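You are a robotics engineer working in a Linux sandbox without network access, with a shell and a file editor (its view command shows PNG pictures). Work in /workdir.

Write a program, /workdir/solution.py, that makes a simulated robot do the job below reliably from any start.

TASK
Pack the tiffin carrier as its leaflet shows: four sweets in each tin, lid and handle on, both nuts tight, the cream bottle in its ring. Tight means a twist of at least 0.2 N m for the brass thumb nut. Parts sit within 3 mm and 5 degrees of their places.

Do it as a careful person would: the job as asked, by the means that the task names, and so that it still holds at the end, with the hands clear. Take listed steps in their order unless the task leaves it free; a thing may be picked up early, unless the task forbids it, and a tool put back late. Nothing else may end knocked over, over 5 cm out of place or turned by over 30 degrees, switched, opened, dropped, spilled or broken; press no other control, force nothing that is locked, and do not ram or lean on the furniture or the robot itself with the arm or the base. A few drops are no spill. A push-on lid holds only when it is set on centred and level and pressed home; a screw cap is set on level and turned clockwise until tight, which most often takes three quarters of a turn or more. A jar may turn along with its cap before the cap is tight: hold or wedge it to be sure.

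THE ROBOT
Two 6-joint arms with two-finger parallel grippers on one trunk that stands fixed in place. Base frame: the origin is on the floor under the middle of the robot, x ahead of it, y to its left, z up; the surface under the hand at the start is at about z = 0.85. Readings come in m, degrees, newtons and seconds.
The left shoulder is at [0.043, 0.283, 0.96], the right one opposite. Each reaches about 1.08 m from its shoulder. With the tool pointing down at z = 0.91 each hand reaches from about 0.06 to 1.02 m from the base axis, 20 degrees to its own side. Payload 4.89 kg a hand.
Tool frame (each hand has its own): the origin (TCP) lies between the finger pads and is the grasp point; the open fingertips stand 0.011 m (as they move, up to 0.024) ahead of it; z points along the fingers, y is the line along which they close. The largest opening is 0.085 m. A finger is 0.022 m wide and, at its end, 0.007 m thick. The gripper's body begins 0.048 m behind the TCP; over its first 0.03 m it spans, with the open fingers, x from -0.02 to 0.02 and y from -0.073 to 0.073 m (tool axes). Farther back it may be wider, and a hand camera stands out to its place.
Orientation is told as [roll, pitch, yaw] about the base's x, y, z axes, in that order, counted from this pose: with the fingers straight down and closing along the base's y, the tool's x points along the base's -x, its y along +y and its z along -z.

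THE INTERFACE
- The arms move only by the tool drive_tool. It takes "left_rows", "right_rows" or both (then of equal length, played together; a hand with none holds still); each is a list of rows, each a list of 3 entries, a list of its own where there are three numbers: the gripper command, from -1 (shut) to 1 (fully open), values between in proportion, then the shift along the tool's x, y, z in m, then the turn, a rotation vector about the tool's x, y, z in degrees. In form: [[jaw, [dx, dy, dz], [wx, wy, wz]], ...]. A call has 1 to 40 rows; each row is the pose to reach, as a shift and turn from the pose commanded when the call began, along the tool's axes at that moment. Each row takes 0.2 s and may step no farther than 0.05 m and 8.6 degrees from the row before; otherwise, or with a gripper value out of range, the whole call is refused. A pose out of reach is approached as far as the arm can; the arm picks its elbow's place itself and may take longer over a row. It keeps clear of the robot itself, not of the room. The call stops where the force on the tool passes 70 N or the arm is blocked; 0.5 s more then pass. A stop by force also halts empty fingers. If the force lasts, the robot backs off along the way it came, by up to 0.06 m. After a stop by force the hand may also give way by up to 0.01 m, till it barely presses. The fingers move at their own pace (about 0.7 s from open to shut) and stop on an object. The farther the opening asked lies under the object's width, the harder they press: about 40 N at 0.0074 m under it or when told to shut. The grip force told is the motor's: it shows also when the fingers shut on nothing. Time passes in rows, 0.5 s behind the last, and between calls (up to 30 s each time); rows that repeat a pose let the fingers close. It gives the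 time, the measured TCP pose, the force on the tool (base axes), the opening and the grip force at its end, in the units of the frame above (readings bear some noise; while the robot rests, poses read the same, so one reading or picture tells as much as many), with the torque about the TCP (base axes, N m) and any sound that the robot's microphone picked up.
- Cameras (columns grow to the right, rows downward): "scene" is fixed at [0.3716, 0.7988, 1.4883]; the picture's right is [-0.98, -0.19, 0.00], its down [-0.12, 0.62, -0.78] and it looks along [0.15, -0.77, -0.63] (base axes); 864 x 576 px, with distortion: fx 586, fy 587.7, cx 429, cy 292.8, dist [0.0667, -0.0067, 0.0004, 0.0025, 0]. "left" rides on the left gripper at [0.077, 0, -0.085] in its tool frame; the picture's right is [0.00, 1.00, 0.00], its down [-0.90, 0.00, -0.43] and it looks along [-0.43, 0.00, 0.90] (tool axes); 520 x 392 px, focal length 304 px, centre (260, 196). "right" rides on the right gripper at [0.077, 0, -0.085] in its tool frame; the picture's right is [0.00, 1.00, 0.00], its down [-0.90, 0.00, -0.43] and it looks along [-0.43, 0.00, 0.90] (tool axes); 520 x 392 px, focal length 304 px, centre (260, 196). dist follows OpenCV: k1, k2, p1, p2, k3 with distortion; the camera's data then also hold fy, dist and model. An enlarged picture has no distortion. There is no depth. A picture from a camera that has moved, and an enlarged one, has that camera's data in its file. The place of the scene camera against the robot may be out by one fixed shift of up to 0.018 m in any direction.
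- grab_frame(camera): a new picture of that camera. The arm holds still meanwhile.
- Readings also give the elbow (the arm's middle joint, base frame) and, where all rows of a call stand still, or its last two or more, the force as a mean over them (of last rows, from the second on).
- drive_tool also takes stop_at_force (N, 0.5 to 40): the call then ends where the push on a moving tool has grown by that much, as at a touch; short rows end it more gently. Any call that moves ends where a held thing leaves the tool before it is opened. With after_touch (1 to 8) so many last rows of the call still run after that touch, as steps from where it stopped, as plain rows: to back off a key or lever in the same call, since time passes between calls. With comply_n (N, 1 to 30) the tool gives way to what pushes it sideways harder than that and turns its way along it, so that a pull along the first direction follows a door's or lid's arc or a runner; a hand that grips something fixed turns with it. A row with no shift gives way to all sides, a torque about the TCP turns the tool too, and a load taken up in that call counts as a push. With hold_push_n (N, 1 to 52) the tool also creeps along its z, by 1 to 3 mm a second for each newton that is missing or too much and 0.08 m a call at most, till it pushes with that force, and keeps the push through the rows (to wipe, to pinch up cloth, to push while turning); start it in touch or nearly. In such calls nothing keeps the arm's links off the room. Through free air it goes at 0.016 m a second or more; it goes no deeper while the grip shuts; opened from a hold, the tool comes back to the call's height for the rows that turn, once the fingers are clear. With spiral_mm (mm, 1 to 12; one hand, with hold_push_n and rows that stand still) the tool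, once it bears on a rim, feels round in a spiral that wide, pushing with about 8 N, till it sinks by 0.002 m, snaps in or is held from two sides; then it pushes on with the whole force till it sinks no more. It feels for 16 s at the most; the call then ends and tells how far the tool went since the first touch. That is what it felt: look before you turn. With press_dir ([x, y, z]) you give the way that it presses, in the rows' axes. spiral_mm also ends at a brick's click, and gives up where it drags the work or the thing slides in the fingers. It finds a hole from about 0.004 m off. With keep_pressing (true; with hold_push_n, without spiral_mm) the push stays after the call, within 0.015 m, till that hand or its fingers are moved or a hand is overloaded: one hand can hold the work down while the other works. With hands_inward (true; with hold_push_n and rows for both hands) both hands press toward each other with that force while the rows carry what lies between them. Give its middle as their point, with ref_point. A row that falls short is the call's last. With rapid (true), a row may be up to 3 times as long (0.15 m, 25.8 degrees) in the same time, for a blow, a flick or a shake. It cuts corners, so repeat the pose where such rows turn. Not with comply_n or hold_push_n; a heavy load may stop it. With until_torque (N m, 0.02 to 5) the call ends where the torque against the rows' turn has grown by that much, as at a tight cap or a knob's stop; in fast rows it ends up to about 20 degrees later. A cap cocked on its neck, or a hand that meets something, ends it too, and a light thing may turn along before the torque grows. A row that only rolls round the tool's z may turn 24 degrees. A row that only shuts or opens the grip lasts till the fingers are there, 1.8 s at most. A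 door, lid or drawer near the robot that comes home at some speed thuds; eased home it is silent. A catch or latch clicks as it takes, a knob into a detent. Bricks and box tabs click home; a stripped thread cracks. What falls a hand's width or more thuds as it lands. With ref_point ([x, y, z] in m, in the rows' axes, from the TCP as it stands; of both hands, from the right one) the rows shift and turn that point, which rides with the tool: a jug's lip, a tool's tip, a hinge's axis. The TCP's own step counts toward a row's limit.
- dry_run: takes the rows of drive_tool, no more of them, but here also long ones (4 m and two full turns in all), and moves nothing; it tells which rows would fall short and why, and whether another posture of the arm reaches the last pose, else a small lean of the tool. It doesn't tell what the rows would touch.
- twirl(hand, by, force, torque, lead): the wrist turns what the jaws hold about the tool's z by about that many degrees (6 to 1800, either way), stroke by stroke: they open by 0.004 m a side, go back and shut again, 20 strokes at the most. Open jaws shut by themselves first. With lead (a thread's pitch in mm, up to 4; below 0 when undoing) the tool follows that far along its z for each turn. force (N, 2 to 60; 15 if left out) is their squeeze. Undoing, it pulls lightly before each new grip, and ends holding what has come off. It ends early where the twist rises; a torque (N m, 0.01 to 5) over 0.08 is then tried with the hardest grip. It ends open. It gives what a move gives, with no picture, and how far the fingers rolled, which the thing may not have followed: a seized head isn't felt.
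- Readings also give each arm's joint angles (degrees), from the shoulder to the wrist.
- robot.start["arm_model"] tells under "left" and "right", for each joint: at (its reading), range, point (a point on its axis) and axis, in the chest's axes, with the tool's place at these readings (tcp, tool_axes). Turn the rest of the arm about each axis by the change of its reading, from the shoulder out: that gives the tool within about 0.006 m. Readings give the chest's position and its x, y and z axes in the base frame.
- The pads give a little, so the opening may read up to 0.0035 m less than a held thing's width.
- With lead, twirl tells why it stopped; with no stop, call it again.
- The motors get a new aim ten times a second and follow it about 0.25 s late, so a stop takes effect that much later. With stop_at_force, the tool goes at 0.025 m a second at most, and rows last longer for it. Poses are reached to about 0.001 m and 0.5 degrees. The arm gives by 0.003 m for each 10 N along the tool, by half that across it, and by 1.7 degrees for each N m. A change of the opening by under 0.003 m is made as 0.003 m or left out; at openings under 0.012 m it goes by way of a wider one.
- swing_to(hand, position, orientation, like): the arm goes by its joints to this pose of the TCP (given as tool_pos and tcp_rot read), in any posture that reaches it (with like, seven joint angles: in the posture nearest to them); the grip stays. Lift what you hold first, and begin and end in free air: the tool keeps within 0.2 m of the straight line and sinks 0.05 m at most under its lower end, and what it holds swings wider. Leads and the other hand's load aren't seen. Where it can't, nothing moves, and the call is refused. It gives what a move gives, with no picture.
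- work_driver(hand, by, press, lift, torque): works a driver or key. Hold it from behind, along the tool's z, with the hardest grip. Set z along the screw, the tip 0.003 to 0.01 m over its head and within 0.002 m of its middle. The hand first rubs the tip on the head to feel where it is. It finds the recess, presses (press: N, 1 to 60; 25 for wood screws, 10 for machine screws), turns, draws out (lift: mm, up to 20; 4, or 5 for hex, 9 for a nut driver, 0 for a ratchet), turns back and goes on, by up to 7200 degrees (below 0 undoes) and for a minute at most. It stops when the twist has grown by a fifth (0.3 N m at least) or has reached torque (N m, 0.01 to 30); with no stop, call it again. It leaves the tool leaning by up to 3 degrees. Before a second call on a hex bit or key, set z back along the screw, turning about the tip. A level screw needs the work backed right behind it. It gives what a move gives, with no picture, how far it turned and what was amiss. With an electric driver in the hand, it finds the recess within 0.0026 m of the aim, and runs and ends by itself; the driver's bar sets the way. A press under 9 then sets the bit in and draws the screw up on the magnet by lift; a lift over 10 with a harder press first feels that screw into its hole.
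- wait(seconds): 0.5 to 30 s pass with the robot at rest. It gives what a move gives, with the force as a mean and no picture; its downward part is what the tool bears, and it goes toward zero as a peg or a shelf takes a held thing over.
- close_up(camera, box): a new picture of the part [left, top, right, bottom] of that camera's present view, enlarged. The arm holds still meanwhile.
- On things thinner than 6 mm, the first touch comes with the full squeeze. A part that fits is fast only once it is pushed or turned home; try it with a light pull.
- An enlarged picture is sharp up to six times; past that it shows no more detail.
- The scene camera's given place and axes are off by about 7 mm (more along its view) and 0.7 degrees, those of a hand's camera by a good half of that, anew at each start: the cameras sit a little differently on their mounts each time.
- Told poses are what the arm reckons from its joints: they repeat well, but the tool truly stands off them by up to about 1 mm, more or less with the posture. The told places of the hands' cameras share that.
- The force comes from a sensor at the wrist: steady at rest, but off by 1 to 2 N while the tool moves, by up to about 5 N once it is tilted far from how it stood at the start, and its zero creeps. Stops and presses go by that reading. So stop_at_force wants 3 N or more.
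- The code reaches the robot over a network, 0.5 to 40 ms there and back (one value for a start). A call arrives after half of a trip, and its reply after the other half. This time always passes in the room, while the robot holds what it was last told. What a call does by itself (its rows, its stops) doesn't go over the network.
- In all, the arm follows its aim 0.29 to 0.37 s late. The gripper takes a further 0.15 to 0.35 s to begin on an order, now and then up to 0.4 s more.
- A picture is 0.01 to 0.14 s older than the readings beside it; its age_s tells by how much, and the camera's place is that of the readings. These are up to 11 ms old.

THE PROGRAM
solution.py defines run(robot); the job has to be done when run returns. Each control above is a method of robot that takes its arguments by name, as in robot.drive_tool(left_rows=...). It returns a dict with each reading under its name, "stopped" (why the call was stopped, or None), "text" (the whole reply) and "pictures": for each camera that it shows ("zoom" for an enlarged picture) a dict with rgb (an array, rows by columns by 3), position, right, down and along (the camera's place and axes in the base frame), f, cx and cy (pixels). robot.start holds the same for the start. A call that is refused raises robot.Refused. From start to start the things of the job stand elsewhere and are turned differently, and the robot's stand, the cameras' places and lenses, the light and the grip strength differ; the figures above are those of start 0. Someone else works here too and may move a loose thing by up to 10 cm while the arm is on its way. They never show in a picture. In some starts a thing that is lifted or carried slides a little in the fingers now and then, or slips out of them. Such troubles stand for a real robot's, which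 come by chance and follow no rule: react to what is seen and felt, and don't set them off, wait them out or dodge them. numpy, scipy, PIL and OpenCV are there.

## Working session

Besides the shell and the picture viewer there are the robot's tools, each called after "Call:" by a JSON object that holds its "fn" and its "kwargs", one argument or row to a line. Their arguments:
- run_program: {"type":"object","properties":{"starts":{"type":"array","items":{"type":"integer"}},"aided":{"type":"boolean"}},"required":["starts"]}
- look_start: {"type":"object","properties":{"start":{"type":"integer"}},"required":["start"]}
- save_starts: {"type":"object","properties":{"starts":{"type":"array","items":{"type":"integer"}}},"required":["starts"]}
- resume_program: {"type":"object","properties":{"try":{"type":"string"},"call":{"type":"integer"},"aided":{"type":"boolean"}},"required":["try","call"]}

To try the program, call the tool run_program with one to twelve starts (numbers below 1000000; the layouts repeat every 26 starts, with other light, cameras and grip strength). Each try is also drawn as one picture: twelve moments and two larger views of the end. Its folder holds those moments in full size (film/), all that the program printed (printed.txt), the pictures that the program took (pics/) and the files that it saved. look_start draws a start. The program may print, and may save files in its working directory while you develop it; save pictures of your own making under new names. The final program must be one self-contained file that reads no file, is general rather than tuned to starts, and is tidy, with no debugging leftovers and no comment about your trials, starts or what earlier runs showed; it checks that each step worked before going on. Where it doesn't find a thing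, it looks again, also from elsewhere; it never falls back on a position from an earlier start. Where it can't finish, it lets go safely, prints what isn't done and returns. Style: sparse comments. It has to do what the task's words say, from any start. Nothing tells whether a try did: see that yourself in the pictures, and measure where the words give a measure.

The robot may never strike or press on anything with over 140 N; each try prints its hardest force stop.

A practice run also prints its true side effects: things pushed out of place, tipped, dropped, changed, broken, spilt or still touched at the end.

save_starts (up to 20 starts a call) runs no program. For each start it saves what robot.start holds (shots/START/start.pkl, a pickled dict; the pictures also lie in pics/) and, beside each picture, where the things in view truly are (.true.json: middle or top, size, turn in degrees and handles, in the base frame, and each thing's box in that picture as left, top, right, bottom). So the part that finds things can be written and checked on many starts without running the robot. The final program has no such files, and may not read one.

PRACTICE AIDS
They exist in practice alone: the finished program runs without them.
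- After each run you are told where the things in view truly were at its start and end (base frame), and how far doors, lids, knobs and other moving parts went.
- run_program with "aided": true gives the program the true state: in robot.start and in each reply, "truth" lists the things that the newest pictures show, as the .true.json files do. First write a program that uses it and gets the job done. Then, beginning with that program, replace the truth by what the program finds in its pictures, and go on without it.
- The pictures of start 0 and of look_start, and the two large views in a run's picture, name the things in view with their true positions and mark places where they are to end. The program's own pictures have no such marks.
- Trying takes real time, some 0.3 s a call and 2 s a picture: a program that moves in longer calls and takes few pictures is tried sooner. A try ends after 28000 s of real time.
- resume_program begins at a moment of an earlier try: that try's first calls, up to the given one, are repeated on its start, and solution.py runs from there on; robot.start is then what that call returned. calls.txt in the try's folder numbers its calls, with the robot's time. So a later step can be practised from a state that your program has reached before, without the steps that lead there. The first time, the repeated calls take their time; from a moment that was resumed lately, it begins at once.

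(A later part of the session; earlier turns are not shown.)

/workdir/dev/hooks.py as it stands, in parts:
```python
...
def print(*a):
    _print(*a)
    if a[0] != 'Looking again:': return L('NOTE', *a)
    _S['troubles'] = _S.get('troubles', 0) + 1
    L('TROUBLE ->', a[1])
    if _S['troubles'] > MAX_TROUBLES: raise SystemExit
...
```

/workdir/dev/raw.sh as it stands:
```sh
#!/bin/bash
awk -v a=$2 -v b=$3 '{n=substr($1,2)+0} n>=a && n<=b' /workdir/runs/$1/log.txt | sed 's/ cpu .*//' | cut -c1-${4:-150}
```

```bash
cd /workdir; cat src/25_parts*; python3 dev/grips.py 036
```

```text
# ---------------------------------------------------------------- parts

def pinch(point, closing, approach, bite, width):
    """The tool pose whose fingertips pass this point by bite when they hold something this wide."""
    return Pose(point + approach * (bite - fingertip(width)), np.column_stack([np.cross(closing, approach), closing, approach]))


class Hold:
    """A way to hold a thing: the tool's pose, the thing's width there and the openings to come in and to grip with."""

    def __init__(self, pose, width, gap, pinched, cost):
        self.pose, self.width, self.cost = pose, width * MM, cost
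        self.open, self.shut = (width + gap) * MM, max(width - pinched, 0) * MM


class Kind:
    small = soft = False

    def __init__(self, name, shape, solids):
        self.name, self.shape, self.solids = name, shape, solids
        self.body = np.vstack(solids)
        self.boxes = np.array([np.column_stack([solid.min(0), solid.max(0)]).ravel() for solid in solids])
        self.middle = (self.body.min(0) + self.body.max(0)) / 2
        self.radius = norm(self.body - self.middle).max()


class Layer(Kind):
    """A part that slides down the rods. It comes to rest with its base at seat; its holes begin at eyelet."""

    def __init__(self, name, shape, solids, seat, eyelet, grips, hue=None):
        super().__init__(name, shape, solids)
        self.seat, self.eyelet, self.grips, self.hue = seat * MM, eyelet * MM, grips, hue

    def holds(self, pose):
        for point, across, bite, width, gap, cost in self.grips:
            for closing in (heading(across), -heading(across)):
                yield Hold(pose @ pinch(vec(*point) * MM, closing, -UP, bite * MM, width * MM), width, gap, 10, cost)


class Small(Kind):
    """A round part with a colour test for each face. Its grips (height, width, bite) are for standing and for lying."""
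    small = True

    def __init__(self, name, shape, paints, grips, pinched, steady):
        super().__init__(name, shape, [turned(shape.profile / MM)])
        self.paints, self.grips, self.pinched, self.steady = paints, grips, pinched, steady
        self.soft = shape in (SWEET, PUDDING)

    def odds(self, axis, usual):
        """How likely this stance is: a sweet seldom stands on its head, while a nut readily leans on its rim."""
        if self.soft and axis[2] < -0.5:
            return 0.75 * usual
        return 1 if self.shape is NUT and 40 < tilt_of(axis) < 50 else usual

    def squashed(self, direction, width):
        """This kind as it looks between fingers that are this far apart."""
        kind = copy.copy(self)
        if self.soft:
            kind.shape = copy.copy(self.shape)
            kind.shape.strain = np.eye(3) - np.outer(direction, direction) * np.interp(width / MM, [20, 30.5, 32], [0.42, 0.095, 0])
        return kind

    def holds(self, pose):
        upright, level = pose.tilt < 13, not 13 <= pose.tilt <= 165
        height, width, bite = self.grips[0 if upright else -1]
        point = pose.p + pose.axis * (height * MM - self.shape.height / 2)
        pitches = (0, 15, -15) if upright else range(-45, 46, 5)
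        for yaw in range(0, 360, 10) if level else bearing(pose.axis) + vec(90, -90, 75, -75, 105, -105):
            closing = unit(heading(yaw) - (not level) * pose.axis * (pose.axis @ heading(yaw)))
            down = unit(closing * closing[2] - UP)
            for pitch, shallow, aside, gap in itertools.product(pitches, (0, 3), (0, 5), (11, 7)):
                approach = turn(closing * pitch) @ down
                askew = np.degrees(np.arccos(np.clip(-approach @ pose.axis, -1, 1)))
                tool = pinch(point, closing, approach, (bite - shallow) * MM, width * MM)
                tool = tool.shifted(tool.R[:, 0] * np.copysign(aside * MM, tool.R[2, 0] + 1e-6))
                cost = (askew / 3 + 0.6 * aside) * (8 if upright else 1) + 60 * abs(closing[2]) + 2 * shallow + (11 - gap)
                yield Hold(tool, width, gap, self.pinched, cost)


def metal(hsv):
    return GREY(hsv) | WOOD(hsv)


def gleam(hsv):
    return BRASS(hsv) | (hsv[..., 2] > 0.8)


WALL_GRIPS = [(61 * heading(side * (90 + off)) + 48 * UP, side * (90 + off), 21, 3, 22, abs(off) / 3)
              for side in (1, -1) for off in range(-40, 41, 10)]
TINS = [Layer(f'{colour} tin', TIN, TIN_SOLIDS, 6 + 44 * k, 35, WALL_GRIPS, hue)
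        for k, (colour, hue) in enumerate((('green', 88), ('yellow', 44), ('pink', 10)))]
COVER = Layer('lid', LID, LID_SOLIDS, 136.7, 6, [((0, 0, 19.8), off, 8.3, 50, 14, abs(off) / 5) for off in range(-90, 90, 15)])
YOKE = Layer('handle', HANDLE, HANDLE_SOLIDS, 146.2, 0,
             [((x, 0, 51), 90, bite, 16, 18, 19 - bite + abs(x)) for x in (0, 12, -12) for bite in (19, 14, 9)])
BASE = Kind('frame', FRAME, FRAME_SOLIDS)
SWEETS = [Small('coconut pudding', PUDDING, [GREEN, GREEN, GREEN, PALE], [(18, 33, 9)], 2.45, 20),
          Small('golden yolk sweet', SWEET, [WHITE, WHITE, AMBER, AMBER], [(18, 33, 9)], 2.05, 20),
          Small('flower dumpling', SWEET, [GREY, metal, PURPLE, PURPLE], [(18, 33, 9)], 2.2, 20)]
THUMB_NUT = Small('thumb nut', NUT, [BRASS, gleam] * 2 + [BRASS] * 3, [(10, 26.5, 6.5), (10, 26.5, 7.5)], 7, 20)
CREAM = Small('cream bottle', BOTTLE, [WHITE, WHITE, WHITE, RED, RED], [(66, 20.5, 9), (40, 30, 11)], 4, 5)
SMALL = SWEETS + [THUMB_NUT, CREAM]


class Thing:
    def __init__(self, kind, pose, score=1.0):
        self.kind, self.pose, self.score = kind, pose, score

    @property
    def middle(self):
        return self.pose(self.kind.middle)

    @property
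    def body(self):
        return self.pose(self.kind.body)


def fit_large(shape, start, views, slack, axes=np.eye(3), swing=90):
    """Fits a large part. Only the lugs tell how a tin or the lid is turned, so they are sought up to swing either way."""
    pose, share = fit(shape, start, views, slack, (6, 3, 1.5), axes)
    if shape in (TIN, LID):
        ears, step = (TIN_LUGS, 90) if shape is TIN else (LID_LUGS, 4)
        fits = [(fit(ears, pose.spun(yaw), views, (0.3, 0.3, 0.3, 0.2, 0.2, 2), (3, 1)), yaw)
                for yaw in wrap(np.arange(0, 180, step), 180) if abs(yaw) <= swing]
        (pose, _), _ = max(fits, key=lambda entry: entry[0][1] - 0.03 * (entry[1] != 0))
    return fit(shape, pose, views, (2, 2, 2, 2, 2, 2), (1.5, 0.8)) if share else (pose, share)


def tin_kind(pose, views):
    """Tells the tins apart by the hue of their outer wall."""
    wall, hues = turned([(59, 20), (59, 32)]), [45.0]
    for view in views:
        facing = (unit(pose.local(view.camera.p) - wall) * unit(wall * LEVEL)).sum(1) > 0.35
        hues.extend(view.sample(view.colours(), view.project(pose(wall[facing & view.sees(pose(wall))])))[:, 0])
    return min(TINS, key=lambda kind: abs(np.median(wrap(np.array(hues) - 60)) + 60 - kind.hue))


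def likeness(kind, pose, patches, shifts, blur):
    """How much the pictures look like this small part, by edges and colours, for each shift of its pose."""
    edges, faces = np.zeros((2, len(shifts))), np.zeros((len(kind.paints), 2, len(shifts)))
    for view in patches:
        eye = pose.local(view.camera.p)
        offsets = (view.project(pose.p + shifts) - view.project(pose.p))[:, None]
        points, tangent, _, _, shown = kind.shape.edges(eye)
        pixels = view.project(pose(points[shown]))
        along = doubled(view.project(pose(points[shown] + 1e-4 * tangent[shown])) - pixels)
        if blur not in view.cache:
            field = cv2.GaussianBlur(edge_field(view.cue('any'), 1.0, 0.02), (0, 0), 2 * blur)
            view.cache[blur] = np.dstack([field * view.clear[..., None], view.clear.astype(np.float32)])
        found = view.sample(view.cache[blur], pixels + offsets)
        edges += (found[..., :2] * along).sum((1, 2)), found[..., 2].sum(1) * 0.7 + 15
        for total, test, points, area in zip(faces, kind.paints, *kind.shape.skin(eye)):
            if test not in view.cache:
                view.cache[test] = np.dstack([test(view.colours()) * view.clear, view.clear]).astype(np.float32)
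            if area.any():
                pixels = view.project(pose(points[area > 0]))
                total += (area[area > 0] @ view.sample(view.cache[test], pixels + offsets)).T
    weight = np.sqrt(faces[:, 1]) + 1e-9
    return edges[0] / edges[1] * (faces[:, 0] / weight).sum(0) / weight.sum(0)


def lattice(reach, first=vec(1, 0, 0), second=vec(0, 1, 0)):
    steps = np.arange(-reach, reach + 1e-6, 2 * MM)
    return np.array([a * first + b * second for a in steps for b in steps])


def best_guess(kind, guesses, views, shifts, axes=np.eye(3)):
    """Of the guesses (pose, odds, slack) at a small part, each tried at all shifts, the one that fits the views best."""
    middle = guesses[0][0].p
    patches = [view.patch(middle, kind.radius + abs(shifts).max() + 14 * MM) for view in views]
    if not any((kind.paints[-2](view.colours()) * view.clear).sum() > 20 for view in patches):
        return Thing(kind, guesses[0][0], 0)
    ranked, found = [], []
    for pose, odds, slack in guesses:
        score = likeness(kind, pose, patches, shifts, 1.0)
        ranked.append((odds * score.max(), pose.shifted(shifts[score.argmax()]), odds, slack))
    ranked.sort(key=lambda entry: -entry[0])
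    tried = collections.Counter()
    for score, guess, odds, slack in ranked:
        tried[round(guess.tilt)] += 1
        if not found or score > 0.65 * ranked[0][0] and tried[round(guess.tilt)] <= 2:
            pose, _ = fit(kind.shape, guess, patches, slack, (2.5, 1.5), axes)
            found.append(Thing(kind, pose, odds * likeness(kind, pose, patches, np.zeros((1, 3)), 0.5)[0]))
    return max(found, key=lambda thing: thing.score)


def identify(spot, views, stances, kinds=SMALL, reach=10 * MM):
    """The small part, and its pose, that best explains what the views show near a spot."""
    found, stances = [], list(stances)
    for kind in kinds:
        guesses = [(Pose([*spot[:2], ground + kind.shape.depth(axis)], turn(lean_of(axis))), kind.odds(axis, odds),
                    (2, 2, 0.7, 0.5, 0.5, 0.5) if odds == 1 else (2, 2, 1.5, 8, 8, 8)) for axis, ground, odds in stances]
        found.append(best_guess(kind, guesses, views, lattice(reach)))
    return max(found, key=lambda thing: thing.score)


def topped(sweet, views):
    """Whether the middle of a sweet's top is coloured. This tells it from an empty ring on a steel floor."""
    top = sweet.pose(lattice(2 * MM) + UP * sweet.kind.shape.height / 2)
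    return all(np.median(view.sample(view.colours(), view.project(top))[:, 1]) > 0.24 for view in views)
coconut pudding 47
  ask 30.1 6 width [29.9 29.9 29.9 30.3 30.3] sq [0.  0.  0.  0.1 0.1] slips 6 flick 0
  ask 30.3 6 width [30.3 30.4 30.6 30.9 30.9] sq [0.  0.  0.4 1.  1.1] slips 1 flick 2
  ask 30.6 35 width [30.  30.1 30.8 31.2 31.3] sq [0.  0.2 0.9 1.7 1.9] slips 4 flick 9
      036_start179 230 right t0 l0 (30.6, 30.9, 0.1) flick 1 slip 2 [(21.8, 30.9, 0.2)]
      036_start188 171 right t0 l0 (30.6, 30.3, 0.0) flick 1 slip 1 []
      036_start188 338 right t0 l0 (30.3, 30.9, 0.0) flick 0 slip 1 []
      036_start188 449 right t0 l0 (30.1, 29.9, 0.1) flick 0 slip 1 []
      036_start188 560 right t0 l0 (30.1, 29.9, 0.0) flick 0 slip 1 []
      036_start188 669 right t0 l0 (30.1, 30.3, 0.0) flick 0 slip 1 []
      036_start188 779 right t0 l0 (30.1, 30.3, 0.1) flick 0 slip 1 []
      036_start188 890 right t0 l0 (30.1, 29.9, 0.1) flick 0 slip 1 []
      036_start188 999 right t0 l0 (30.1, 29.9, 0.0) flick 0 slip 1 []
      036_start190 179 right t0 l0 (30.6, 31.3, 0.6) flick 1 slip False [(22.9, 31.3, 0.7), (21.2, 31.3, 1.2), (22.8, 31.3, 0.3)]
      036_start190 293 right t28 l30 (30.6, 30.7, 0.4) flick 1 slip False [(21.8, 30.7, 0.6), (21.8, 30.7, 0.5)]
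      036_start194 281 right t0 l0 (30.6, 30.7, 0.1) flick 1 slip 1 []
      036_start194 399 left t0 l0 (30.3, 30.3, 0.3) flick 1 slip False [(20.7, 30.3, 0.9), (20.7, 30.3, 0.2), (21.3, 30.3, 0.1)]
      036_start195 309 right t0 l0 (30.6, 31.2, 0.7) flick 1 slip False [(22.4, 31.2, 0.4), (21.3, 31.2, 0.6), (22.0, 31.2, 0.9)]
      036_start195 414 right t21 l25 (30.6, 30.8, 0.7) flick 1 slip False [(21.8, 30.8, 0.7), (22.5, 30.8, 0.0)]
      036_start200 280 right t0 l0 (30.6, 30.4, 0.3) flick 1 slip False [(21.8, 30.4, 0.7), (21.9, 30.4, 0.5), (22.1, 30.4, 0.6)]
      036_start200 336 right t0 l0 (30.6, 31.2, 0.0) flick 1 slip 1 []
      036_start200 450 right t0 l0 (30.3, 30.4, 0.1) flick 1 slip False [(21.4, 30.4, 0.7), (22.0, 30.4, 1.0), (22.0, 30.4, 0.3)]
golden yolk sweet 30
  ask 30.9 30 width [31.8 31.9 32.6 32.9 32.9] sq [0.8 1.3 2.8 4.  5.4] slips 1 flick 9
      036_start179 517 right t0 l0 (30.9, 32.4, 3.7) flick 1 slip False [(20.1, 32.4, 3.3), (22.0, 32.4, 2.5), (19.7, 32.4, 2.8)]
      036_start186 366 right t0 l0 (30.9, 32.9, 4.2) flick 1 slip False [(19.8, 32.9, 3.8), (19.2, 32.9, 4.1), (18.7, 32.9, 4.0)]
      036_start186 443 right t0 l0 (30.9, 32.4, 3.1) flick 1 slip False [(18.8, 32.4, 3.1), (19.4, 32.4, 2.9), (18.0, 32.4, 3.3)]
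      036_start190 434 right t0 l0 (30.9, 32.5, 1.6) flick 1 slip False [(19.0, 32.5, 2.2), (18.2, 32.5, 1.4), (18.7, 32.5, 1.4)]
      036_start194 544 right t0 l0 (30.9, 32.9, 3.3) flick 1 slip 1 []
      036_start195 505 right t0 l0 (30.9, 32.3, 2.1) flick 1 slip False [(18.8, 32.3, 2.5), (19.1, 32.3, 2.7), (18.9, 32.3, 2.3)]
      036_start199 321 right t0 l0 (30.9, 32.8, 4.7) flick 1 slip False [(18.9, 32.8, 4.3), (18.8, 32.8, 5.0), (18.6, 32.8, 4.1)]
      036_start199 350 right t0 l0 (30.9, 32.8, 5.4) flick 1 slip False [(18.8, 32.8, 5.2), (18.9, 32.8, 4.9), (17.9, 32.8, 5.2)]
      036_start200 538 right t0 l0 (30.9, 32.4, 2.0) flick 1 slip False [(19.0, 32.4, 1.7), (19.2, 32.4, 2.2), (18.3, 32.4, 1.9)]
flower dumpling 39
  ask 30.3 5 width [30.3 30.3 30.3 30.9 30.9] sq [0.  0.  0.1 0.1 0.1] slips 5 flick 1
  ask 30.6 1 width [31.2 31.2 31.2 31.2 31.2] sq [0.1 0.1 0.1 0.1 0.1] slips 1 flick 0
  ask 30.8 33 width [30.  30.4 31.2 31.3 31.6] sq [0.  0.1 0.7 1.6 2.4] slips 2 flick 9
      036_start179 674 right t0 l0 (30.8, 31.2, 0.1) flick 1 slip 1 []
      036_start179 789 right t0 l0 (30.6, 31.2, 0.1) flick 0 slip 1 []
      036_start179 903 right t25 l5 (30.3, 30.3, 0.0) flick 1 slip 1 []
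      036_start179 1017 right t26 l5 (30.3, 30.3, 0.1) flick 0 slip 1 []
      036_start179 1132 right t25 l5 (30.3, 30.3, 0.1) flick 0 slip 1 []
      036_start179 1246 right t26 l5 (30.3, 30.9, 0.1) flick 0 slip 1 []
      036_start179 1358 right t26 l5 (30.3, 30.9, 0.0) flick 0 slip 1 []
      036_start186 511 right t0 l0 (30.8, 30.4, 0.6) flick 1 slip False [(18.7, 30.4, 0.5), (18.7, 30.4, 0.7), (19.6, 30.4, 0.0)]
      036_start186 564 right t0 l0 (30.8, 30.7, 0.1) flick 0 slip 2 [(19.5, 30.7, 0.4)]
      036_start190 555 right t0 l0 (30.8, 31.3, 0.5) flick 1 slip False [(18.4, 31.3, 0.7), (18.1, 31.3, 0.9), (18.0, 31.3, 0.5)]
      036_start190 584 right t0 l0 (30.8, 31.6, 0.7) flick 1 slip False [(18.8, 31.6, 0.6), (18.8, 31.6, 0.0), (18.9, 31.6, 0.4)]
      036_start194 751 right t0 l0 (30.8, 31.4, 0.1) flick 1 slip False [(18.8, 31.4, 0.3), (19.2, 31.4, 0.7), (18.6, 31.4, 0.4)]
      036_start194 807 right t26 l20 (30.8, 31.1, 0.5) flick 1 slip False [(19.7, 31.1, 0.5), (18.5, 31.1, 0.5)]
      036_start195 685 right t0 l0 (30.8, 31.2, 1.6) flick 1 slip False [(18.9, 31.2, 1.8), (18.4, 30.8, 1.0)]
      036_start195 832 right t0 l0 (30.8, 30.8, 1.0) flick 1 slip False [(19.1, 30.8, 0.4), (17.9, 30.8, 0.7), (17.6, 30.8, 0.5)]
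      036_start200 690 right t0 l0 (30.8, 30.8, 0.5) flick 1 slip False [(18.9, 30.8, 0.7), (18.6, 30.8, 0.5), (19.3, 30.8, 0.1)]
```

```bash
cd /workdir; Q=1 python3 dev/lg.py 036_start188 | cut -c1-200 | tail -90
```

```text
   128 survey coc 59/22 55 52 51 | gol 43 43 43 41 | flo 65/24 57 55 49 | thu 58 54 | cre 64 21/87
164/147s coconu: icoc.57 r(642,-372 t0) .33 .00
   179 TROUBLE -> the coconut pudding has slipped
     .00 ASIDE
   273 survey coc 63/22 59 57 42 | gol 49 46 43 40 | flo 59/25 57 53 53 | thu 61 58 | cre 59 | yel 100 | pin 100 | lid 100 | han 100
332/302s coconu: icoc.50 r(642,-372 t0) .31 .00
   346 TROUBLE -> the coconut pudding has slipped
     .00 ASIDE
   442 survey coc 58/24 49 | gol 46 42 42 33 28/25 | flo 59 53/25 48 47 | thu 56 55 | cre 65 | yel 100 | pin 100 | lid 100 | han 100
442/352s coconu: icoc.47 r(642,-374 t0) .33 .00
   457 TROUBLE -> the coconut pudding has slipped
     .00 ASIDE
   553 survey coc 59/24 43 | gol 43 41 41 40 27/91 24/91 20/91 | flo 62/24 58 53 50 | thu 56 55 | cre 66 | yel 100 | pin 100 | lid 100 | han 100
553/435s coconu: icoc.46 r(641,-376 t0) .35 .00
   568 TROUBLE -> the coconut pudding has slipped
     .00 ASIDE
   662 survey coc 61/22 44 | gol 48 43 42 39 28/86 26/86 25/86 | flo 61/25 57 53 53 | thu 61 57 | cre 60 | yel 100 | pin 100 | lid 100 | han 100
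662/516s coconu: icoc.46 r(641,-376 t0) .34 .00
   676 TROUBLE -> the coconut pudding has slipped
     .00 ASIDE
   772 survey coc 61/21 51 | gol 46 43 42 34 29 | flo 59 54/24 51 47 | thu 56 55 | cre 66 | yel 100 | pin 100 | lid 100 | han 100
772/597s coconu: icoc.49 r(641,-375 t0) .35 .00
   787 TROUBLE -> the coconut pudding has slipped
     .00 ASIDE
   883 survey coc 60/23 44 | gol 44 43 40 37 | flo 63/25 58 52 48 | thu 58 57 | cre 65 | yel 100 | pin 100 | lid 100 | han 100
883/679s coconu: icoc.49 r(641,-376 t0) .32 .00
   898 TROUBLE -> the coconut pudding has slipped
     .00 ASIDE
   992 survey coc 59/24 45 | gol 47 44 43 39 27/87 | flo 57/24 57 54 53 | thu 61 57 | cre 62 | yel 100 | pin 100 | lid 100 | han 100
992/760s coconu: icoc.49 r(641,-376 t0) .36 .00
   1007 TROUBLE -> the coconut pudding has slipped
   1007 exit
   1007 END
```

```bash
cd /workdir; dev/raw.sh 036_start188 168 180 220; echo; dev/raw.sh 036_start188 336 346 220; cat dev/ov.py; ls runs/036_start188 | grep -v ov_ | grep -v state_ | head
```

```text
[171 157]  identify inspect coconut pudding (642.1 -372.2 867.6 t0.1 y0.0) score 0.57 
[171 157] seek right coconut pudding (642.1 -372.2 867.6 t0.1 y0.0) hold [ 642. -372.  890.] yaw -10 lean [0. 0. 0.]
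[173 160]  guess close_in coconut pudding (642.4 -372.3 867.6 t0.1 y0.0) moved [ 0.3 -0.1 -0.1] score 0.61 
[174 163] touch right False left [-0.   0.3 -0.1] F [-0.2  0.4  0.1] T [-0.05 -0.03  0.  ]
[175 165] drive_tool stopped: stopped in row 5 (right hand): the held thing left the tool; the commanded pose is now the measured one | 
[176 167] grip right asked 30.6 width 30.3 squeeze 0.0
[177 167]  guess load_seen coconut pudding (642.4 -372.4 867.9 t0.5 y0.1) moved [-0.1 -0.5  0.8] score 0.33 
[179 168]  guess load_seen coconut pudding (642.2 -372.0 920.9 t0.5 y0.1) moved [-0.   0.2 -6.6] score 0.00 
[179 168] trouble in regard_load the coconut pudding has slipped
[179 168] TROUBLE -> the coconut pudding has slipped

[338 308]  identify inspect coconut pudding (641.9 -372.2 867.9 t0.1 y-0.0) score 0.50 
[338 308] seek right coconut pudding (641.9 -372.2 867.9 t0.1 y-0.0) hold [ 642. -372.  890.] yaw -10 lean [0. 0. 0.]
[340 312]  guess close_in coconut pudding (642.4 -372.3 867.8 t0.1 y-0.0) moved [ 0.5 -0.1 -0. ] score 0.47 
[342 316] touch right False left [-0.2 -0.2  0.4] F [ 0.1 -0.1 -0.4] T [ 0.04  0.03 -0.02]
[343 318] grip right asked 30.3 width 30.9 squeeze 0.0
[344 318]  guess load_seen coconut pudding (642.2 -372.7 869.0 t0.1 y0.0) moved [-0.2 -0.4  1.2] score 0.31 
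[346 319]  guess load_seen coconut pudding (642.8 -371.8 930.2 t0.1 y-0.0) moved [ 0.  -0.1  2.9] score 0.00 
[346 319] trouble in regard_load the coconut pudding has slipped
[346 319] TROUBLE -> the coconut pudding has slipped
"""ov.py RUN from to [pattern]: sheet of overlays"""
import sys, glob, cv2, numpy as np, re
run, a, b = sys.argv[1], int(sys.argv[2]), int(sys.argv[3]); pat = sys.argv[4] if len(sys.argv) > 4 else ''
fs = [f for f in sorted(glob.glob(f'/workdir/runs/{run}/ov_*.jpg')) if a <= int(f.split('ov_')[1][:4]) <= b and re.search(pat, f.split('ov_')[1])]
rows, row, W = [], [], 1750
for f in fs:
    im = cv2.imread(f)
    if sum(i.shape[1] for i in row) + im.shape[1] > W: rows.append(row); row = []
    row.append(im)
rows.append(row); rows = [np.hstack(r) for r in rows[:5]]; w = max(r.shape[1] for r in rows)
cv2.imwrite('/workdir/pics/m1.png', np.vstack([np.pad(r, ((0, 0), (0, w - r.shape[1]), (0, 0))) for r in rows])); print(len(fs))
calls.txt
film
film.png
log.txt
pics
printed.txt
solution.py
```

```bash
cd /workdir; dev/raw.sh 036_start179 670 686 220; echo; dev/raw.sh 036_start179 786 800 220;  echo; dev/raw.sh 036_start179 900 912 220
```

```text
[674 759]  identify inspect flower dumpling (794.9 -230.4 870.4 t0.1 y-0.0) score 0.57 
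[674 759] seek right flower dumpling (794.9 -230.4 870.4 t0.1 y-0.0) hold [ 795. -230.  889.] yaw -0 lean [0. 0. 0.]
[676 763]  guess close_in flower dumpling (795.5 -230.6 870.3 t0.1 y-0.0) moved [ 0.6 -0.2 -0. ] score 0.65 
[678 767] touch right False left [ 0.4 -0.3  0.1] F [-0.3  0.1 -1.4] T [-0.04 -0.04  0.03]
[679 768] drive_tool stopped: stopped in row 5 (right hand): the held thing left the tool; the commanded pose is now the measured one | 
[680 770] grip right asked 30.8 width 31.2 squeeze 0.1
[681 770]  guess load_seen flower dumpling (795.6 -230.9 870.5 t0.1 y-0.0) moved [ 0.1  0.1 -0.2] score 0.64 
[683 772]  guess load_seen flower dumpling (795.4 -230.9 924.3 t0.2 y0.0) moved [ 0.  -0.  -6.3] score 0.01 
[683 772] trouble in regard_load the flower dumpling has slipped
[683 772] TROUBLE -> the flower dumpling has slipped
[685 777]  guess load_seen flower dumpling (579.6 59.9 900.9 t0.2 y30.2) moved [0. 0. 0.] score 0.00 
[685 777] trouble in regard_load the flower dumpling has slipped
[686 780] touch right False left [-0.2 -0.3 -0.2] F [-0.3 -0.4 -1.6] T [ 0.03 -0.05  0.03]

[789 842]  identify inspect flower dumpling (795.0 -230.5 870.5 t0.1 y-0.0) score 0.53 
[789 842] seek right flower dumpling (795.0 -230.5 870.5 t0.1 y-0.0) hold [ 795. -231.  889.] yaw -0 lean [0. 0. 0.]
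[791 846]  guess close_in flower dumpling (795.6 -229.9 870.5 t0.1 y-0.0) moved [ 0.6  0.6 -0. ] score 0.48 
[792 849] touch right False left [-0.3 -0.   0.2] F [-0.8 -0.1 -1.2] T [-0.01 -0.12  0.01]
[793 851] grip right asked 30.6 width 31.2 squeeze 0.1
[794 851]  guess load_seen flower dumpling (795.7 -230.1 870.0 t0.1 y-0.0) moved [ 0.1 -0.1 -0.5] score 0.63 
[796 853]  guess load_seen flower dumpling (795.7 -230.2 923.6 t0.1 y-0.0) moved [ 0.1 -0.1 -6.6] score 0.04 
[796 853] trouble in regard_load the flower dumpling has slipped
[796 853] TROUBLE -> the flower dumpling has slipped
[798 858]  guess load_seen flower dumpling (580.7 60.2 901.9 t0.4 y29.8) moved [0. 0. 0.] score 0.00 
[798 858] trouble in regard_load the flower dumpling has slipped
[799 860] touch right False left [0.2 0.2 0.7] F [-0.3 -0.2 -1.1] T [-0.01 -0.06  0.03]
[800 862] grip right asked 38.0 width 38.1 squeeze 0.1

[903 927]  identify inspect flower dumpling (831.6 -169.8 866.5 t25.3 y0.1) score 0.64 
[903 927] seek right flower dumpling (831.6 -169.8 866.5 t25.3 y0.1) hold [ 837. -170.  885.] yaw 1 lean [ 0. -5.  0.]
[905 934]  guess close_in flower dumpling (831.9 -170.3 866.5 t25.3 y0.1) moved [ 0.3 -0.5 -0. ] score 0.57 
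[907 937] touch right False left [-0.5  0.3  0.2] F [ 0.1  0.7 -1. ] T [-0.13  0.    0.04]
[908 939] drive_tool stopped: stopped in row 5 (right hand): the held thing left the tool; the commanded pose is now the measured one | 
[909 940] grip right asked 30.3 width 30.3 squeeze 0.0
[910 940]  guess load_seen flower dumpling (831.8 -170.1 866.3 t25.5 y-0.2) moved [ 0.1 -0.1 -0.6] score 0.49 
[912 942]  guess load_seen flower dumpling (832.5 -170.0 918.3 t25.5 y-0.2) moved [ 0.7 -0.1 -8.3] score 0.03 
[912 942] trouble in regard_load the flower dumpling has slipped
[912 942] TROUBLE -> the flower dumpling has slipped
```

```bash
cd /workdir; ls runs/036_start188/pics | sed -n 1,400p | grep -E "^(17[0-9]|34[0-6]|100[0-7])_" | grep png; python3 - <<'E'
import cv2,glob,numpy as np
r='runs/036_start188/pics/'
fs=[sorted(glob.glob(r+f'{n}_*.png')) for n in (172,173,176,177,178,179,339,340,343,344,1004,1005)]
print(fs)
E
```

```text
1000_zoom.png
1002_left.png
1003_zoom.png
1004_zoom.png
1005_zoom.png
1006_zoom.png
1007_zoom.png
175_zoom.png
178_zoom.png
[[], [], [], [], ['runs/036_start188/pics/178_zoom.png'], [], [], [], ['runs/036_start188/pics/343_zoom.png'], [], ['runs/036_start188/pics/1004_zoom.png'], ['runs/036_start188/pics/1005_zoom.png']]
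```

```bash
cd /workdir; ls runs/036_start188/pics | grep png | sort -n | awk -F_ '$1>=165 && $1<=185 || $1>=335 && $1<=350' | tr '\n' ' '; sed -n 170,182p runs/036_start188/calls.txt | cut -c1-200; python3 dev/ov.py 036_start188 171 179;
```

```text
165_zoom.png 175_zoom.png 178_zoom.png 181_zoom.png 185_zoom.png 337_zoom.png 341_zoom.png 343_zoom.png 345_zoom.png 346_zoom.png 348_zoom.png 349_zoom.png 170 156.6 s drive_tool
171 156.7 s close_up
172 160.3 s drive_tool
173 160.3 s close_up
174 163.0 s drive_tool
175 165.1 s drive_tool
176 166.7 s drive_tool
177 166.8 s close_up
178 168.5 s drive_tool
179 168.5 s close_up
180 172.6 s drive_tool
181 172.7 s close_up
182 175.6 s drive_tool
4
```

View /workdir/pics/m1.png

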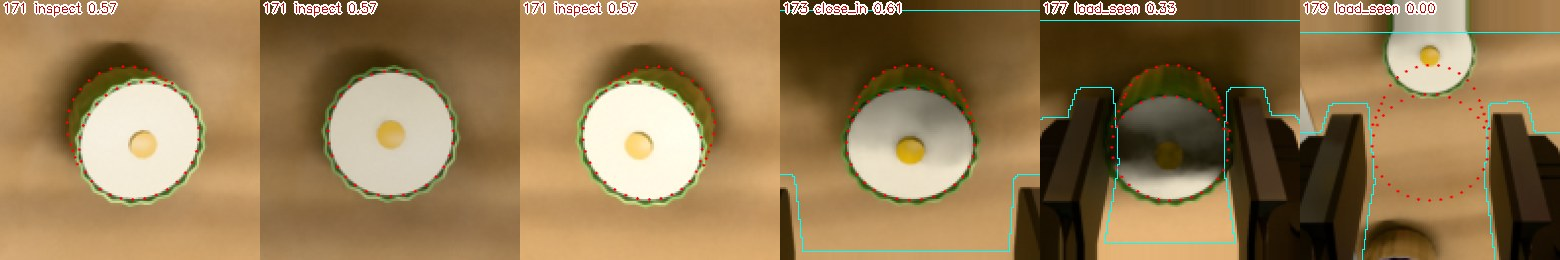

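```bash
cd /workdir; ls runs/036_start188/pics | grep png | sort -n | tr '\n' ' ' | cut -c1-1500; ls runs/036_start188/ov_* | sed 's/.*ov_//' | awk -F_ '$1+0>=330 && $1+0<=350 || $1+0>990' | tr '\n' ' '
```

```text
000_left.png 000_right.png 000_scene.png 002_left.png 004_right.png 008_zoom.png 011_zoom.png 013_zoom.png 015_zoom.png 019_zoom.png 021_zoom.png 023_zoom.png 027_zoom.png 029_zoom.png 032_zoom.png 034_zoom.png 037_zoom.png 041_zoom.png 043_zoom.png 046_right.png 047_zoom.png 048_zoom.png 049_zoom.png 050_zoom.png 051_zoom.png 052_zoom.png 053_zoom.png 054_zoom.png 055_zoom.png 058_right.png 059_zoom.png 060_zoom.png 061_zoom.png 062_zoom.png 063_zoom.png 064_zoom.png 065_zoom.png 066_zoom.png 067_zoom.png 070_right.png 071_zoom.png 072_zoom.png 073_zoom.png 074_zoom.png 075_zoom.png 076_zoom.png 077_zoom.png 078_zoom.png 079_zoom.png 081_right.png 082_zoom.png 083_zoom.png 084_zoom.png 085_zoom.png 086_zoom.png 087_zoom.png 088_zoom.png 089_zoom.png 090_zoom.png 094_left.png 095_zoom.png 096_zoom.png 097_zoom.png 098_zoom.png 099_zoom.png 100_zoom.png 101_zoom.png 102_zoom.png 103_zoom.png 106_left.png 107_zoom.png 108_zoom.png 109_zoom.png 110_zoom.png 111_zoom.png 112_zoom.png 113_zoom.png 114_zoom.png 115_zoom.png 117_left.png 118_zoom.png 119_zoom.png 121_zoom.png 122_zoom.png 123_zoom.png 124_zoom.png 125_zoom.png 126_zoom.png 127_zoom.png 129_left.png 130_zoom.png 131_zoom.png 132_zoom.png 133_zoom.png 134_zoom.png 135_zoom.png 136_zoom.png 137_zoom.png 138_zoom.png 141_zoom.png 144_zoom.png 147_zoom.png 150_zoom.png 152_zoom.png 154_zoom.png 157_zoom.png 162_zoom.png 164_zoom.png 165_zoom.png 175_zoom.png 178_zoom.png 181_zoom.png 185_zoom.png 187_zoom.png 189_zoom.pn
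0332_0048_measure.jpg 0332_0049_measure.jpg 0332_0050_check_sweets.jpg 0332_0051_check_sweets.jpg 0338_0052_inspect.jpg 0340_0053_close_in.jpg 0344_0054_load_seen.jpg 0346_0055_load_seen.jpg 0348_0056_load_seen.jpg 0999_0082_inspect.jpg 1001_0083_close_in.jpg 1005_0084_load_seen.jpg 1007_0085_load_seen.jpg 
```

```bash
cd /workdir; python3 - <<'E'
import cv2,glob,numpy as np
r='runs/036_start188/'
fs=[sorted(glob.glob(r+f'ov_{n:04d}_*'))[0] for n in (173,177,340,344,346,1001,1005,1007)]
ims=[cv2.resize(cv2.imread(f),None,fx=1.6,fy=1.6,interpolation=cv2.INTER_CUBIC) for f in fs]
cv2.imwrite('pics/m1.png',np.vstack([np.hstack(ims[:4]),np.hstack(ims[4:])]))
E
```

```text
(no output)
```

View /workdir/pics/m1.png

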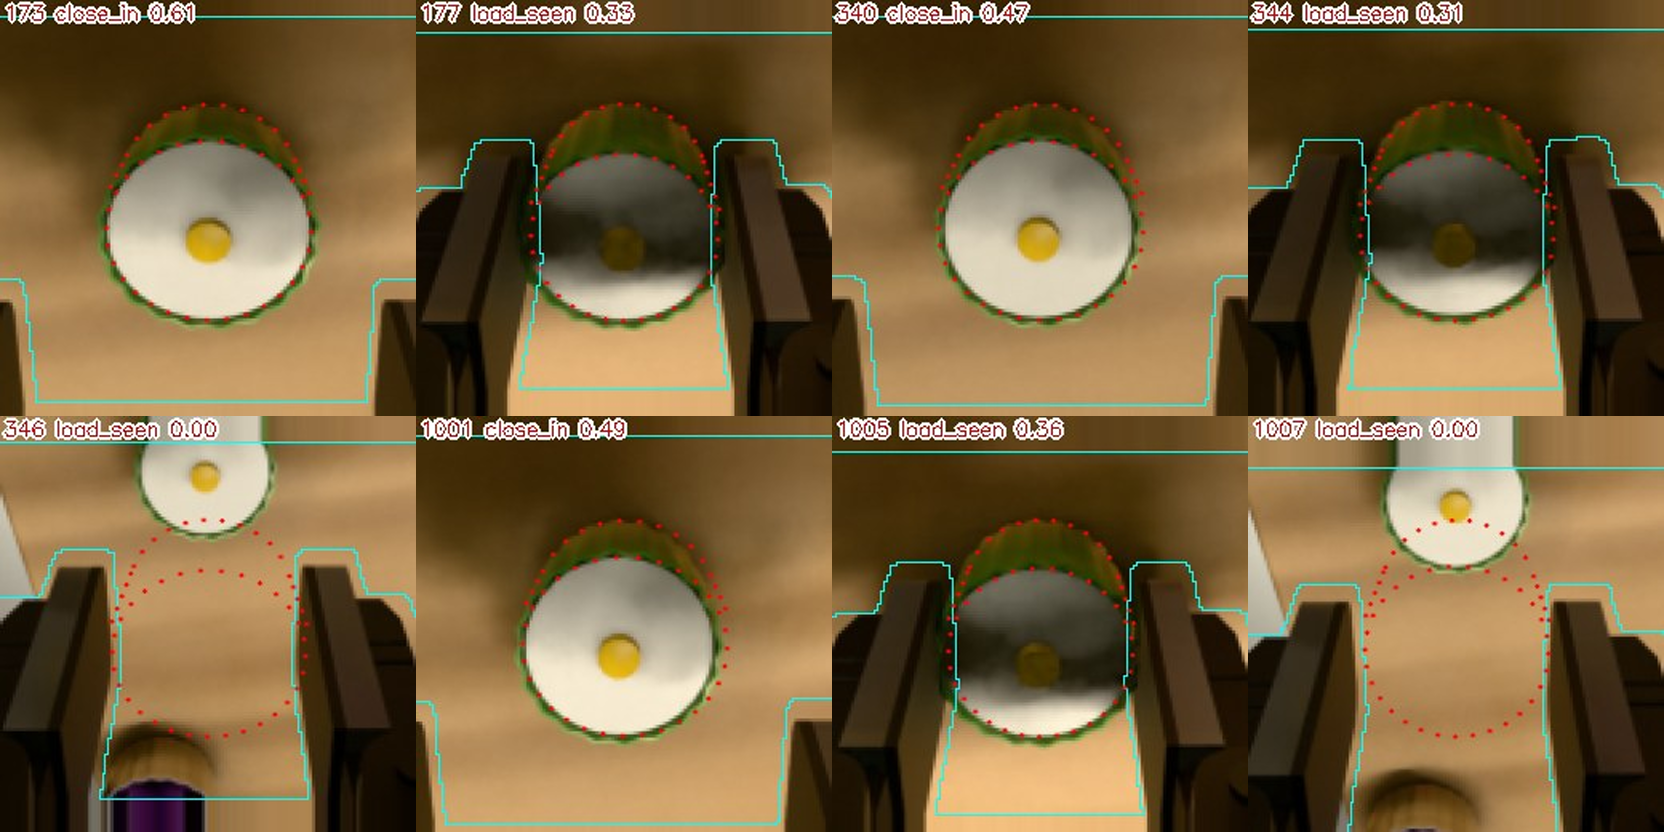

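```bash
cd /workdir; ls -t dev | head -60 | tr '\n' ' '; grep -l "grip" dev/exp* ; ls runs | sed 's/_.*//' | uniq -c | tr '\n' ' '; for f in $(grep -l "def run" dev/exp*grip* 2>/dev/null); do echo "== $f"; cat $f; done
```

```text
t41.py t40.py raw.sh exp_curve.py exp_tight.py exp_verify.py soft3.py exp_soft3.py soft2.py exp_soft2.py exp_soft.py grips.py lg.py t33.py rings.pkl t32.py t31.py t30.py hooks.py state.py plan.py why.py layouts.pkl states.py t23.py t22.py t21.py t20.py runpics.py slides.py exp_skip.py ov2.py exp_nut.py ed.py t14.py t13.py exp_g3.py exp_close.py exp_g2.py ov.py t12.py build.py t7.py t11.py t10.py t9.py t8.py cands.pkl t6.py t5.py large.pkl t4.py lib.py exp_survey.py t3.py t2.py t1.py exp_grip.py data.py geo3.py dev/exp_close.py
dev/exp_g2.py
dev/exp_g3.py
dev/exp_grip.py
dev/exp_nut.py
dev/exp_soft.py
dev/exp_soft2.py
dev/exp_soft3.py
dev/exp_verify.py
      1 003       1 004       4 005       1 006       1 007       2 008       9 009       1 010       2 011       1 012      10 013       1 014       1 015       1 016       1 017       2 018       1 019       1 020       1 021       1 022       4 023       4 024       4 025       4 026       6 027       8 028       8 029      12 030       4 031       4 032       4 033       4 034       8 035       8 036 == dev/exp_grip.py
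def run(robot):
    arm = Arm(robot, 'right')
    tr = robot.start['truth']; tr = tr if isinstance(tr, list) else tr['things']
    P = [([0.558,-0.153],32,0),([0.578,-0.233],31,90),([0.686,-0.214],30,45),([0.656,-0.291],28,0),([0.681,-0.363],25,90),([0.728,-0.278],0,90)]
    for xy, w, yaw in P:
        g = Pose([*xy, BOARD + 0.008 + 0.023], tool_axes(yaw))
        arm.move(arm.aim.at_height(TRAVEL), g.at_height(TRAVEL), g.raised(0.03), opening=0.043)
        arm.move(g, step=0.01)
        arm.grip(w * MM); a = arm.width, arm.squeeze
        arm.grip(w * MM); b = arm.width, arm.squeeze
        arm.move(g.raised(0.05)); arm.rest()
        print(w, a, b, arm.width, arm.squeeze, arm.force, arm.torque)
        robot.close_up(camera='right', box=[160, 190, 360, 340])
        arm.move(g.raised(0.001), step=0.01)
        arm.grip(0.043)
        robot.close_up(camera='right', box=[160, 190, 360, 340])
    arm.move(arm.aim.at_height(TRAVEL))
```

```bash
cd /workdir; dev/raw.sh 036_start186 555 590 200; Q=1 python3 dev/lg.py 036_start186 500 900 | cut -c1-220 | head -40
```

```text
[555 633]  guess load_seen flower dumpling (469.9 -140.7 902.2 t0.1 y-29.9) moved [0.  0.  1.2] score 0.54 
[555 633] regard_load flower dumpling (-0.2 -0.1 17.6 t179.8 y-130.1) w 30.4 sq 0.2
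[556 636] touch right False left [ 0.3 -0.2  0.3] F [-0.2  0.   1.1] T [ 0.03 -0.01  0.  ]
[557 638] grip right asked 38.0 width 38.4 squeeze 0.0
[558 640] set_aside (470.3 -140.2 870.3 t0.1 y-29.9)
[558 640] === STEP flower dumpling
[564 646]  identify inspect flower dumpling (470.8 -139.9 870.6 t0.0 y-0.0) score 0.55 
[564 646] seek right flower dumpling (470.8 -139.9 870.6 t0.0 y-0.0) hold [ 471. -140.  889.] yaw 20 lean [0. 0. 0.]
[566 650]  guess close_in flower dumpling (471.4 -139.9 870.6 t0.0 y-0.0) moved [ 0.7  0.  -0. ] score 0.50 
[568 653] touch right False left [ 0.2  0.1 -0.6] F [-0.3  0.1  0.9] T [ 0.03 -0.02  0.  ]
[569 655] grip right asked 30.8 width 30.7 squeeze 0.1
[570 655]  guess load_seen flower dumpling (471.5 -139.8 871.4 t0.0 y-0.0) moved [0.1 0.1 0.9] score 0.58 
[572 657]  guess load_seen flower dumpling (471.0 -139.7 931.1 t0.0 y0.0) moved [-0.   0.1 -0.2] score 0.62 
[572 657] regard_load flower dumpling (0.3 0.0 19.5 t179.8 y-159.9) w 30.7 sq 0.4
[574 660]  guess load_seen flower dumpling (640.8 -45.0 1064.9 t0.1 y29.9) moved [0. 0. 0.] score 0.00 
[574 660] trouble in regard_load the flower dumpling has slipped
[574 660] TROUBLE -> the flower dumpling has slipped
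[576 662]  guess load_seen flower dumpling (469.8 -140.4 902.6 t0.2 y0.1) moved [0. 0. 0.] score 0.00 
[576 662] trouble in regard_load the flower dumpling has slipped
[577 665] touch right False left [ 0.1 -0.3  0. ] F [-0.6 -0.3  0.7] T [ 0.07 -0.06  0.  ]
[578 667] grip right asked 38.0 width 37.9 squeeze 0.0
[579 669] set_aside (470.1 -140.4 870.0 t0.2 y0.1)
 L[0.5 0.2 1. ]t0.2 0.92
505/569s flower: iflo.63 r(695,-413 t0) g30.4/0.6 .58 .59 .50 .49 c4.0/1
534/605s flower: iflo.53 iflo.52 r(639,-46 t0) .55 .47 .54 ASIDE
558/640s flower: iflo.55 r(471,-140 t0) .58 .62 .00
   574 TROUBLE -> the flower dumpling has slipped
     .00 ASIDE
   671 survey coc | gol 21/79 | flo 58/24 53 34/83 31 | thu 58 34/85 | cre 74 21/86 | lid 100 | han 100
728/789s flower: iflo.58 r(731,-207 t26) g31.6/0.4 .58 .58 .48 ASIDE
775/857s flower: iflo.40 igol.11 igol.14 igol.16 igol.15 ithu.05 ithu.06
   838 TROUBLE -> the next part was not found where it can be taken
```

```bash
cd /workdir; cat dev/exp_soft3.py; cat dev/soft3.py; cat dev/exp_soft2.py; cat dev/exp_g2.py dev/exp_g3.py
```

```text
ASKS = [32.0, 31.6, 31.2, 30.7]
def EXPERIMENT(robot):
    p = Packer(robot); p.prepare(); p.survey()
    rng = np.random.default_rng(int(robot.start['pictures']['scene']['rgb'].sum() % 9973))
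    things = [t for t in p.loose if t.kind.soft and t.score > 0.36 and t.pose.tilt < 5]
    things = [t for t in things if t.kind is not SWEETS[1]] + [t for t in things if t.kind is SWEETS[1]][:1]
    for thing in sorted(things, key=lambda t: t.pose.p[1]):
        kind = thing.kind; arm = p.arms[1]
        def grip(w):
            arm.opening = w * MM
            s = arm.play([arm.aim] * 2, free=False)
            return '%s%.1f/%.1f' % ('!' if s else '', arm.width * 1e3, arm.squeeze)
        try:
            hold = p.best_hold(arm, thing, all_round(thing.pose), 0.03)[1]
            if hold is None: continue
            pose = p.close_in(arm, thing, hold); base = arm.aim
            for ask in list(rng.permutation(ASKS)) + list(rng.permutation(ASKS)) * (kind is not SWEETS[1]):
                res = [grip(w) for w in (ask + 3.3, ask, ask)]
                arm.hold, arm.load = hold, Thing(kind, arm.pose.inverse() @ pose); arm.load.pose.p[1] = 0; arm.gripped = arm.load.pose
                up = arm.lowered_to_reach(base.raised(0.06), 0.9); side = up.shifted(vec(-0.044, 0, 0.0))
                stop = arm.play(arm.path([up], 0.02) + [side, side, up, up])
                seen, clear = arm.load_seen()
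                L('NOTE trial', kind.name[:3], '%.0f,%.0f' % tuple(thing.pose.p[:2] * 1e3), ask, ' '.join(res), '|', bool(stop), clear, ((seen.p - arm.gripped.p) * 1e3).round(1).tolist())
                if stop or not clear:
                    break
                arm.play(arm.path([base] * 2, 0.02)); arm.load = None
                grip(hold.open / MM)
                if '!' in ''.join(res): break
            else:
                arm.move(arm.aim.backed(0.04)); continue
            if arm.load and clear: arm.play(arm.path([up, base, base], 0.02))
            arm.load = None; grip(hold.open / MM)
            arm.move(arm.aim.backed(0.04))
        except Trouble as e:
            L('NOTE skipped', kind.name[:3], e); arm.load = None
            with contextlib.suppress(Trouble): arm.move(arm.aim.backed(0.03))
import re,glob,sys,collections,numpy as np
T=collections.defaultdict(list)
for f in sorted(glob.glob('/workdir/runs/%s*/log.txt'%sys.argv[1])):
    last=None;k=0
    for l in open(f):
        if 'NOTE trial' in l:
            w=l.split()[4:]; k=k+1 if w[1]==last else 0; last=w[1]
            bad='!' in l or 'False True' not in l
            T[w[0],w[2]].append((w[3:6],bad,eval(l[l.rindex('['):])))
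            if bad: print(f.split('/')[3],k,*w)
        elif 'NOTE' in l: print(l.strip())
for k in sorted(T):
    ok=[r for r in T[k] if not r[1]]
    a=np.array([[[float(x) for x in s.split('/')] for s in r[0]] for r in ok])
    print(k,len(T[k]),'bad',len(T[k])-len(ok),'w',a[...,0].mean(0).round(1),'sd',a[...,0].std(0).round(1),'sq',a[...,1].mean(0).round(1),'slide',np.percentile([r[2][2] for r in ok],[10,50,90]).round(1))
METHODS = dict(a=(36, 32.6, 29), b=(37, 33.8, 29.6), c=(35, 31.8, 28.4), d=(34.8, 29.4), e=(36.4, 33.1, 29.8))
def EXPERIMENT(robot):
    p = Packer(robot); p.prepare(); p.survey()
    rng = np.random.default_rng(int(robot.start['pictures']['scene']['rgb'].sum() % 9973))
    things = [t for t in p.loose if t.kind in (SWEETS[0], SWEETS[2]) and t.score > 0.36 and t.pose.tilt < 35]
    ims = []
    for thing in sorted(things, key=lambda t: t.pose.p[1]):
        kind = thing.kind; arm = p.arms[1]; out = []
        def grip(w):
            arm.opening = w * MM
            s = arm.play([arm.aim] * 2, free=False)
            return '%s%.1f/%.1f' % ('!' if s else '', arm.width * 1e3, arm.squeeze)
        def shot(text):
            v = arm.look_at(thing.middle, 0.026)
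            im = cv2.resize(v.rgb, (200, 150), interpolation=cv2.INTER_AREA); cv2.putText(im, text, (2, 14), 0, 0.5, (255, 0, 0), 1); ims.append(im)
        try:
            hold = p.best_hold(arm, thing, all_round(thing.pose), 0.03)[1]
            if hold is None: continue
            p.close_in(arm, thing, hold); base = arm.aim
            shot(kind.name[:3])
            for mode in list(rng.permutation(list(METHODS))) + list(rng.permutation(list(METHODS))):
                res = [grip(w) for w in METHODS[mode] + METHODS[mode][-1:]]
                L('NOTE trial', kind.name[:3], '%.0f,%.0f' % tuple(thing.pose.p[:2] * 1e3), mode, ' '.join(res))
                grip(hold.open / MM)
                if '!' in ''.join(res): break
                arm.play([base.shifted(base.R[:, 1] * rng.uniform(-0.5, 0.5) * MM)], free=False)
            shot('after ' + mode + '!' * ('!' in ''.join(res)))
            arm.move(arm.aim.backed(0.04))
        except Trouble as e:
            L('NOTE skipped', kind.name[:3], e)
            with contextlib.suppress(Trouble): arm.move(arm.aim.backed(0.03))
    ims += [ims[0] * 0] * (-len(ims) % 8)
    cv2.imwrite('g.png', np.vstack([np.hstack(ims[i:i + 8]) for i in range(0, len(ims), 8)])[..., ::-1])
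def EXPERIMENT(robot):
    def g(w, n=3):
        r = robot.drive_tool(right_rows=[[w / 42.5 - 1, [0, 0, 0], [0, 0, 0]]] * n)
        L(w, r['stopped'], r['time'], r['right_grip_width'], r['right_finger_force'], r['right_force'])
    def shot(n):
        cv2.imwrite(n + '.png', robot.close_up(camera='right', box=[130, 180, 390, 376])['pictures']['zoom']['rgb'][..., ::-1])
    shot('a')
    for w in (37, 33): g(w)
    for i, w in enumerate((31, 30, 29, 28, 27, 26, 24)):
        g(w); g(w, 5)
        if i in (1, 6): shot('b%d' % i)
        g(36)
    shot('c')
def EXPERIMENT(robot):
    p = Packer(robot); arm = p.arms[1]; ims = []
    def shot(text):
        im = cv2.resize(robot.close_up(camera='right', box=[160, 200, 360, 350])['pictures']['zoom']['rgb'], (300, 226), interpolation=cv2.INTER_AREA)
        cv2.putText(im, text, (2, 14), 0, 0.5, (255, 0, 0), 1); ims.append(im)
    spots = [(0.578, -0.233), (0.728, -0.278), (0.788, -0.104), (0.745, -0.165)]
    for spot, asks in zip(spots, ((36, 32), (36, 31), (36, 30), (30,))):
        thing = min(p.loose, key=lambda t: norm(t.pose.p[:2] - spot))
        p.inspect(arm, thing)
        hold = p.best_hold(arm, thing, all_round(thing.pose), 0.03)[1]
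        p.go(arm, hold.pose.backed(0.04), hold.open); arm.touch(hold.pose); shot(str(asks))
        for w in asks: arm.grip(w * MM)
        shot('grip')
        arm.rest(3); L('rest', arm.width, arm.squeeze)
        L(arm.play(arm.path([hold.pose.raised(0.03)] * 2, 0.02)), arm.width, arm.squeeze)
        arm.rest(8); L('rest', arm.width, arm.squeeze); shot('lifted')
        L(arm.play(arm.path([hold.pose] * 2, 0.02)), arm.width, arm.squeeze)
        arm.grip(0.044); arm.rest(2); shot('released')
        arm.move(hold.pose.backed(0.04))
    cv2.imwrite('g.png', np.vstack([np.hstack(ims[i:i + 4]) for i in range(0, 16, 4)])[..., ::-1])
```

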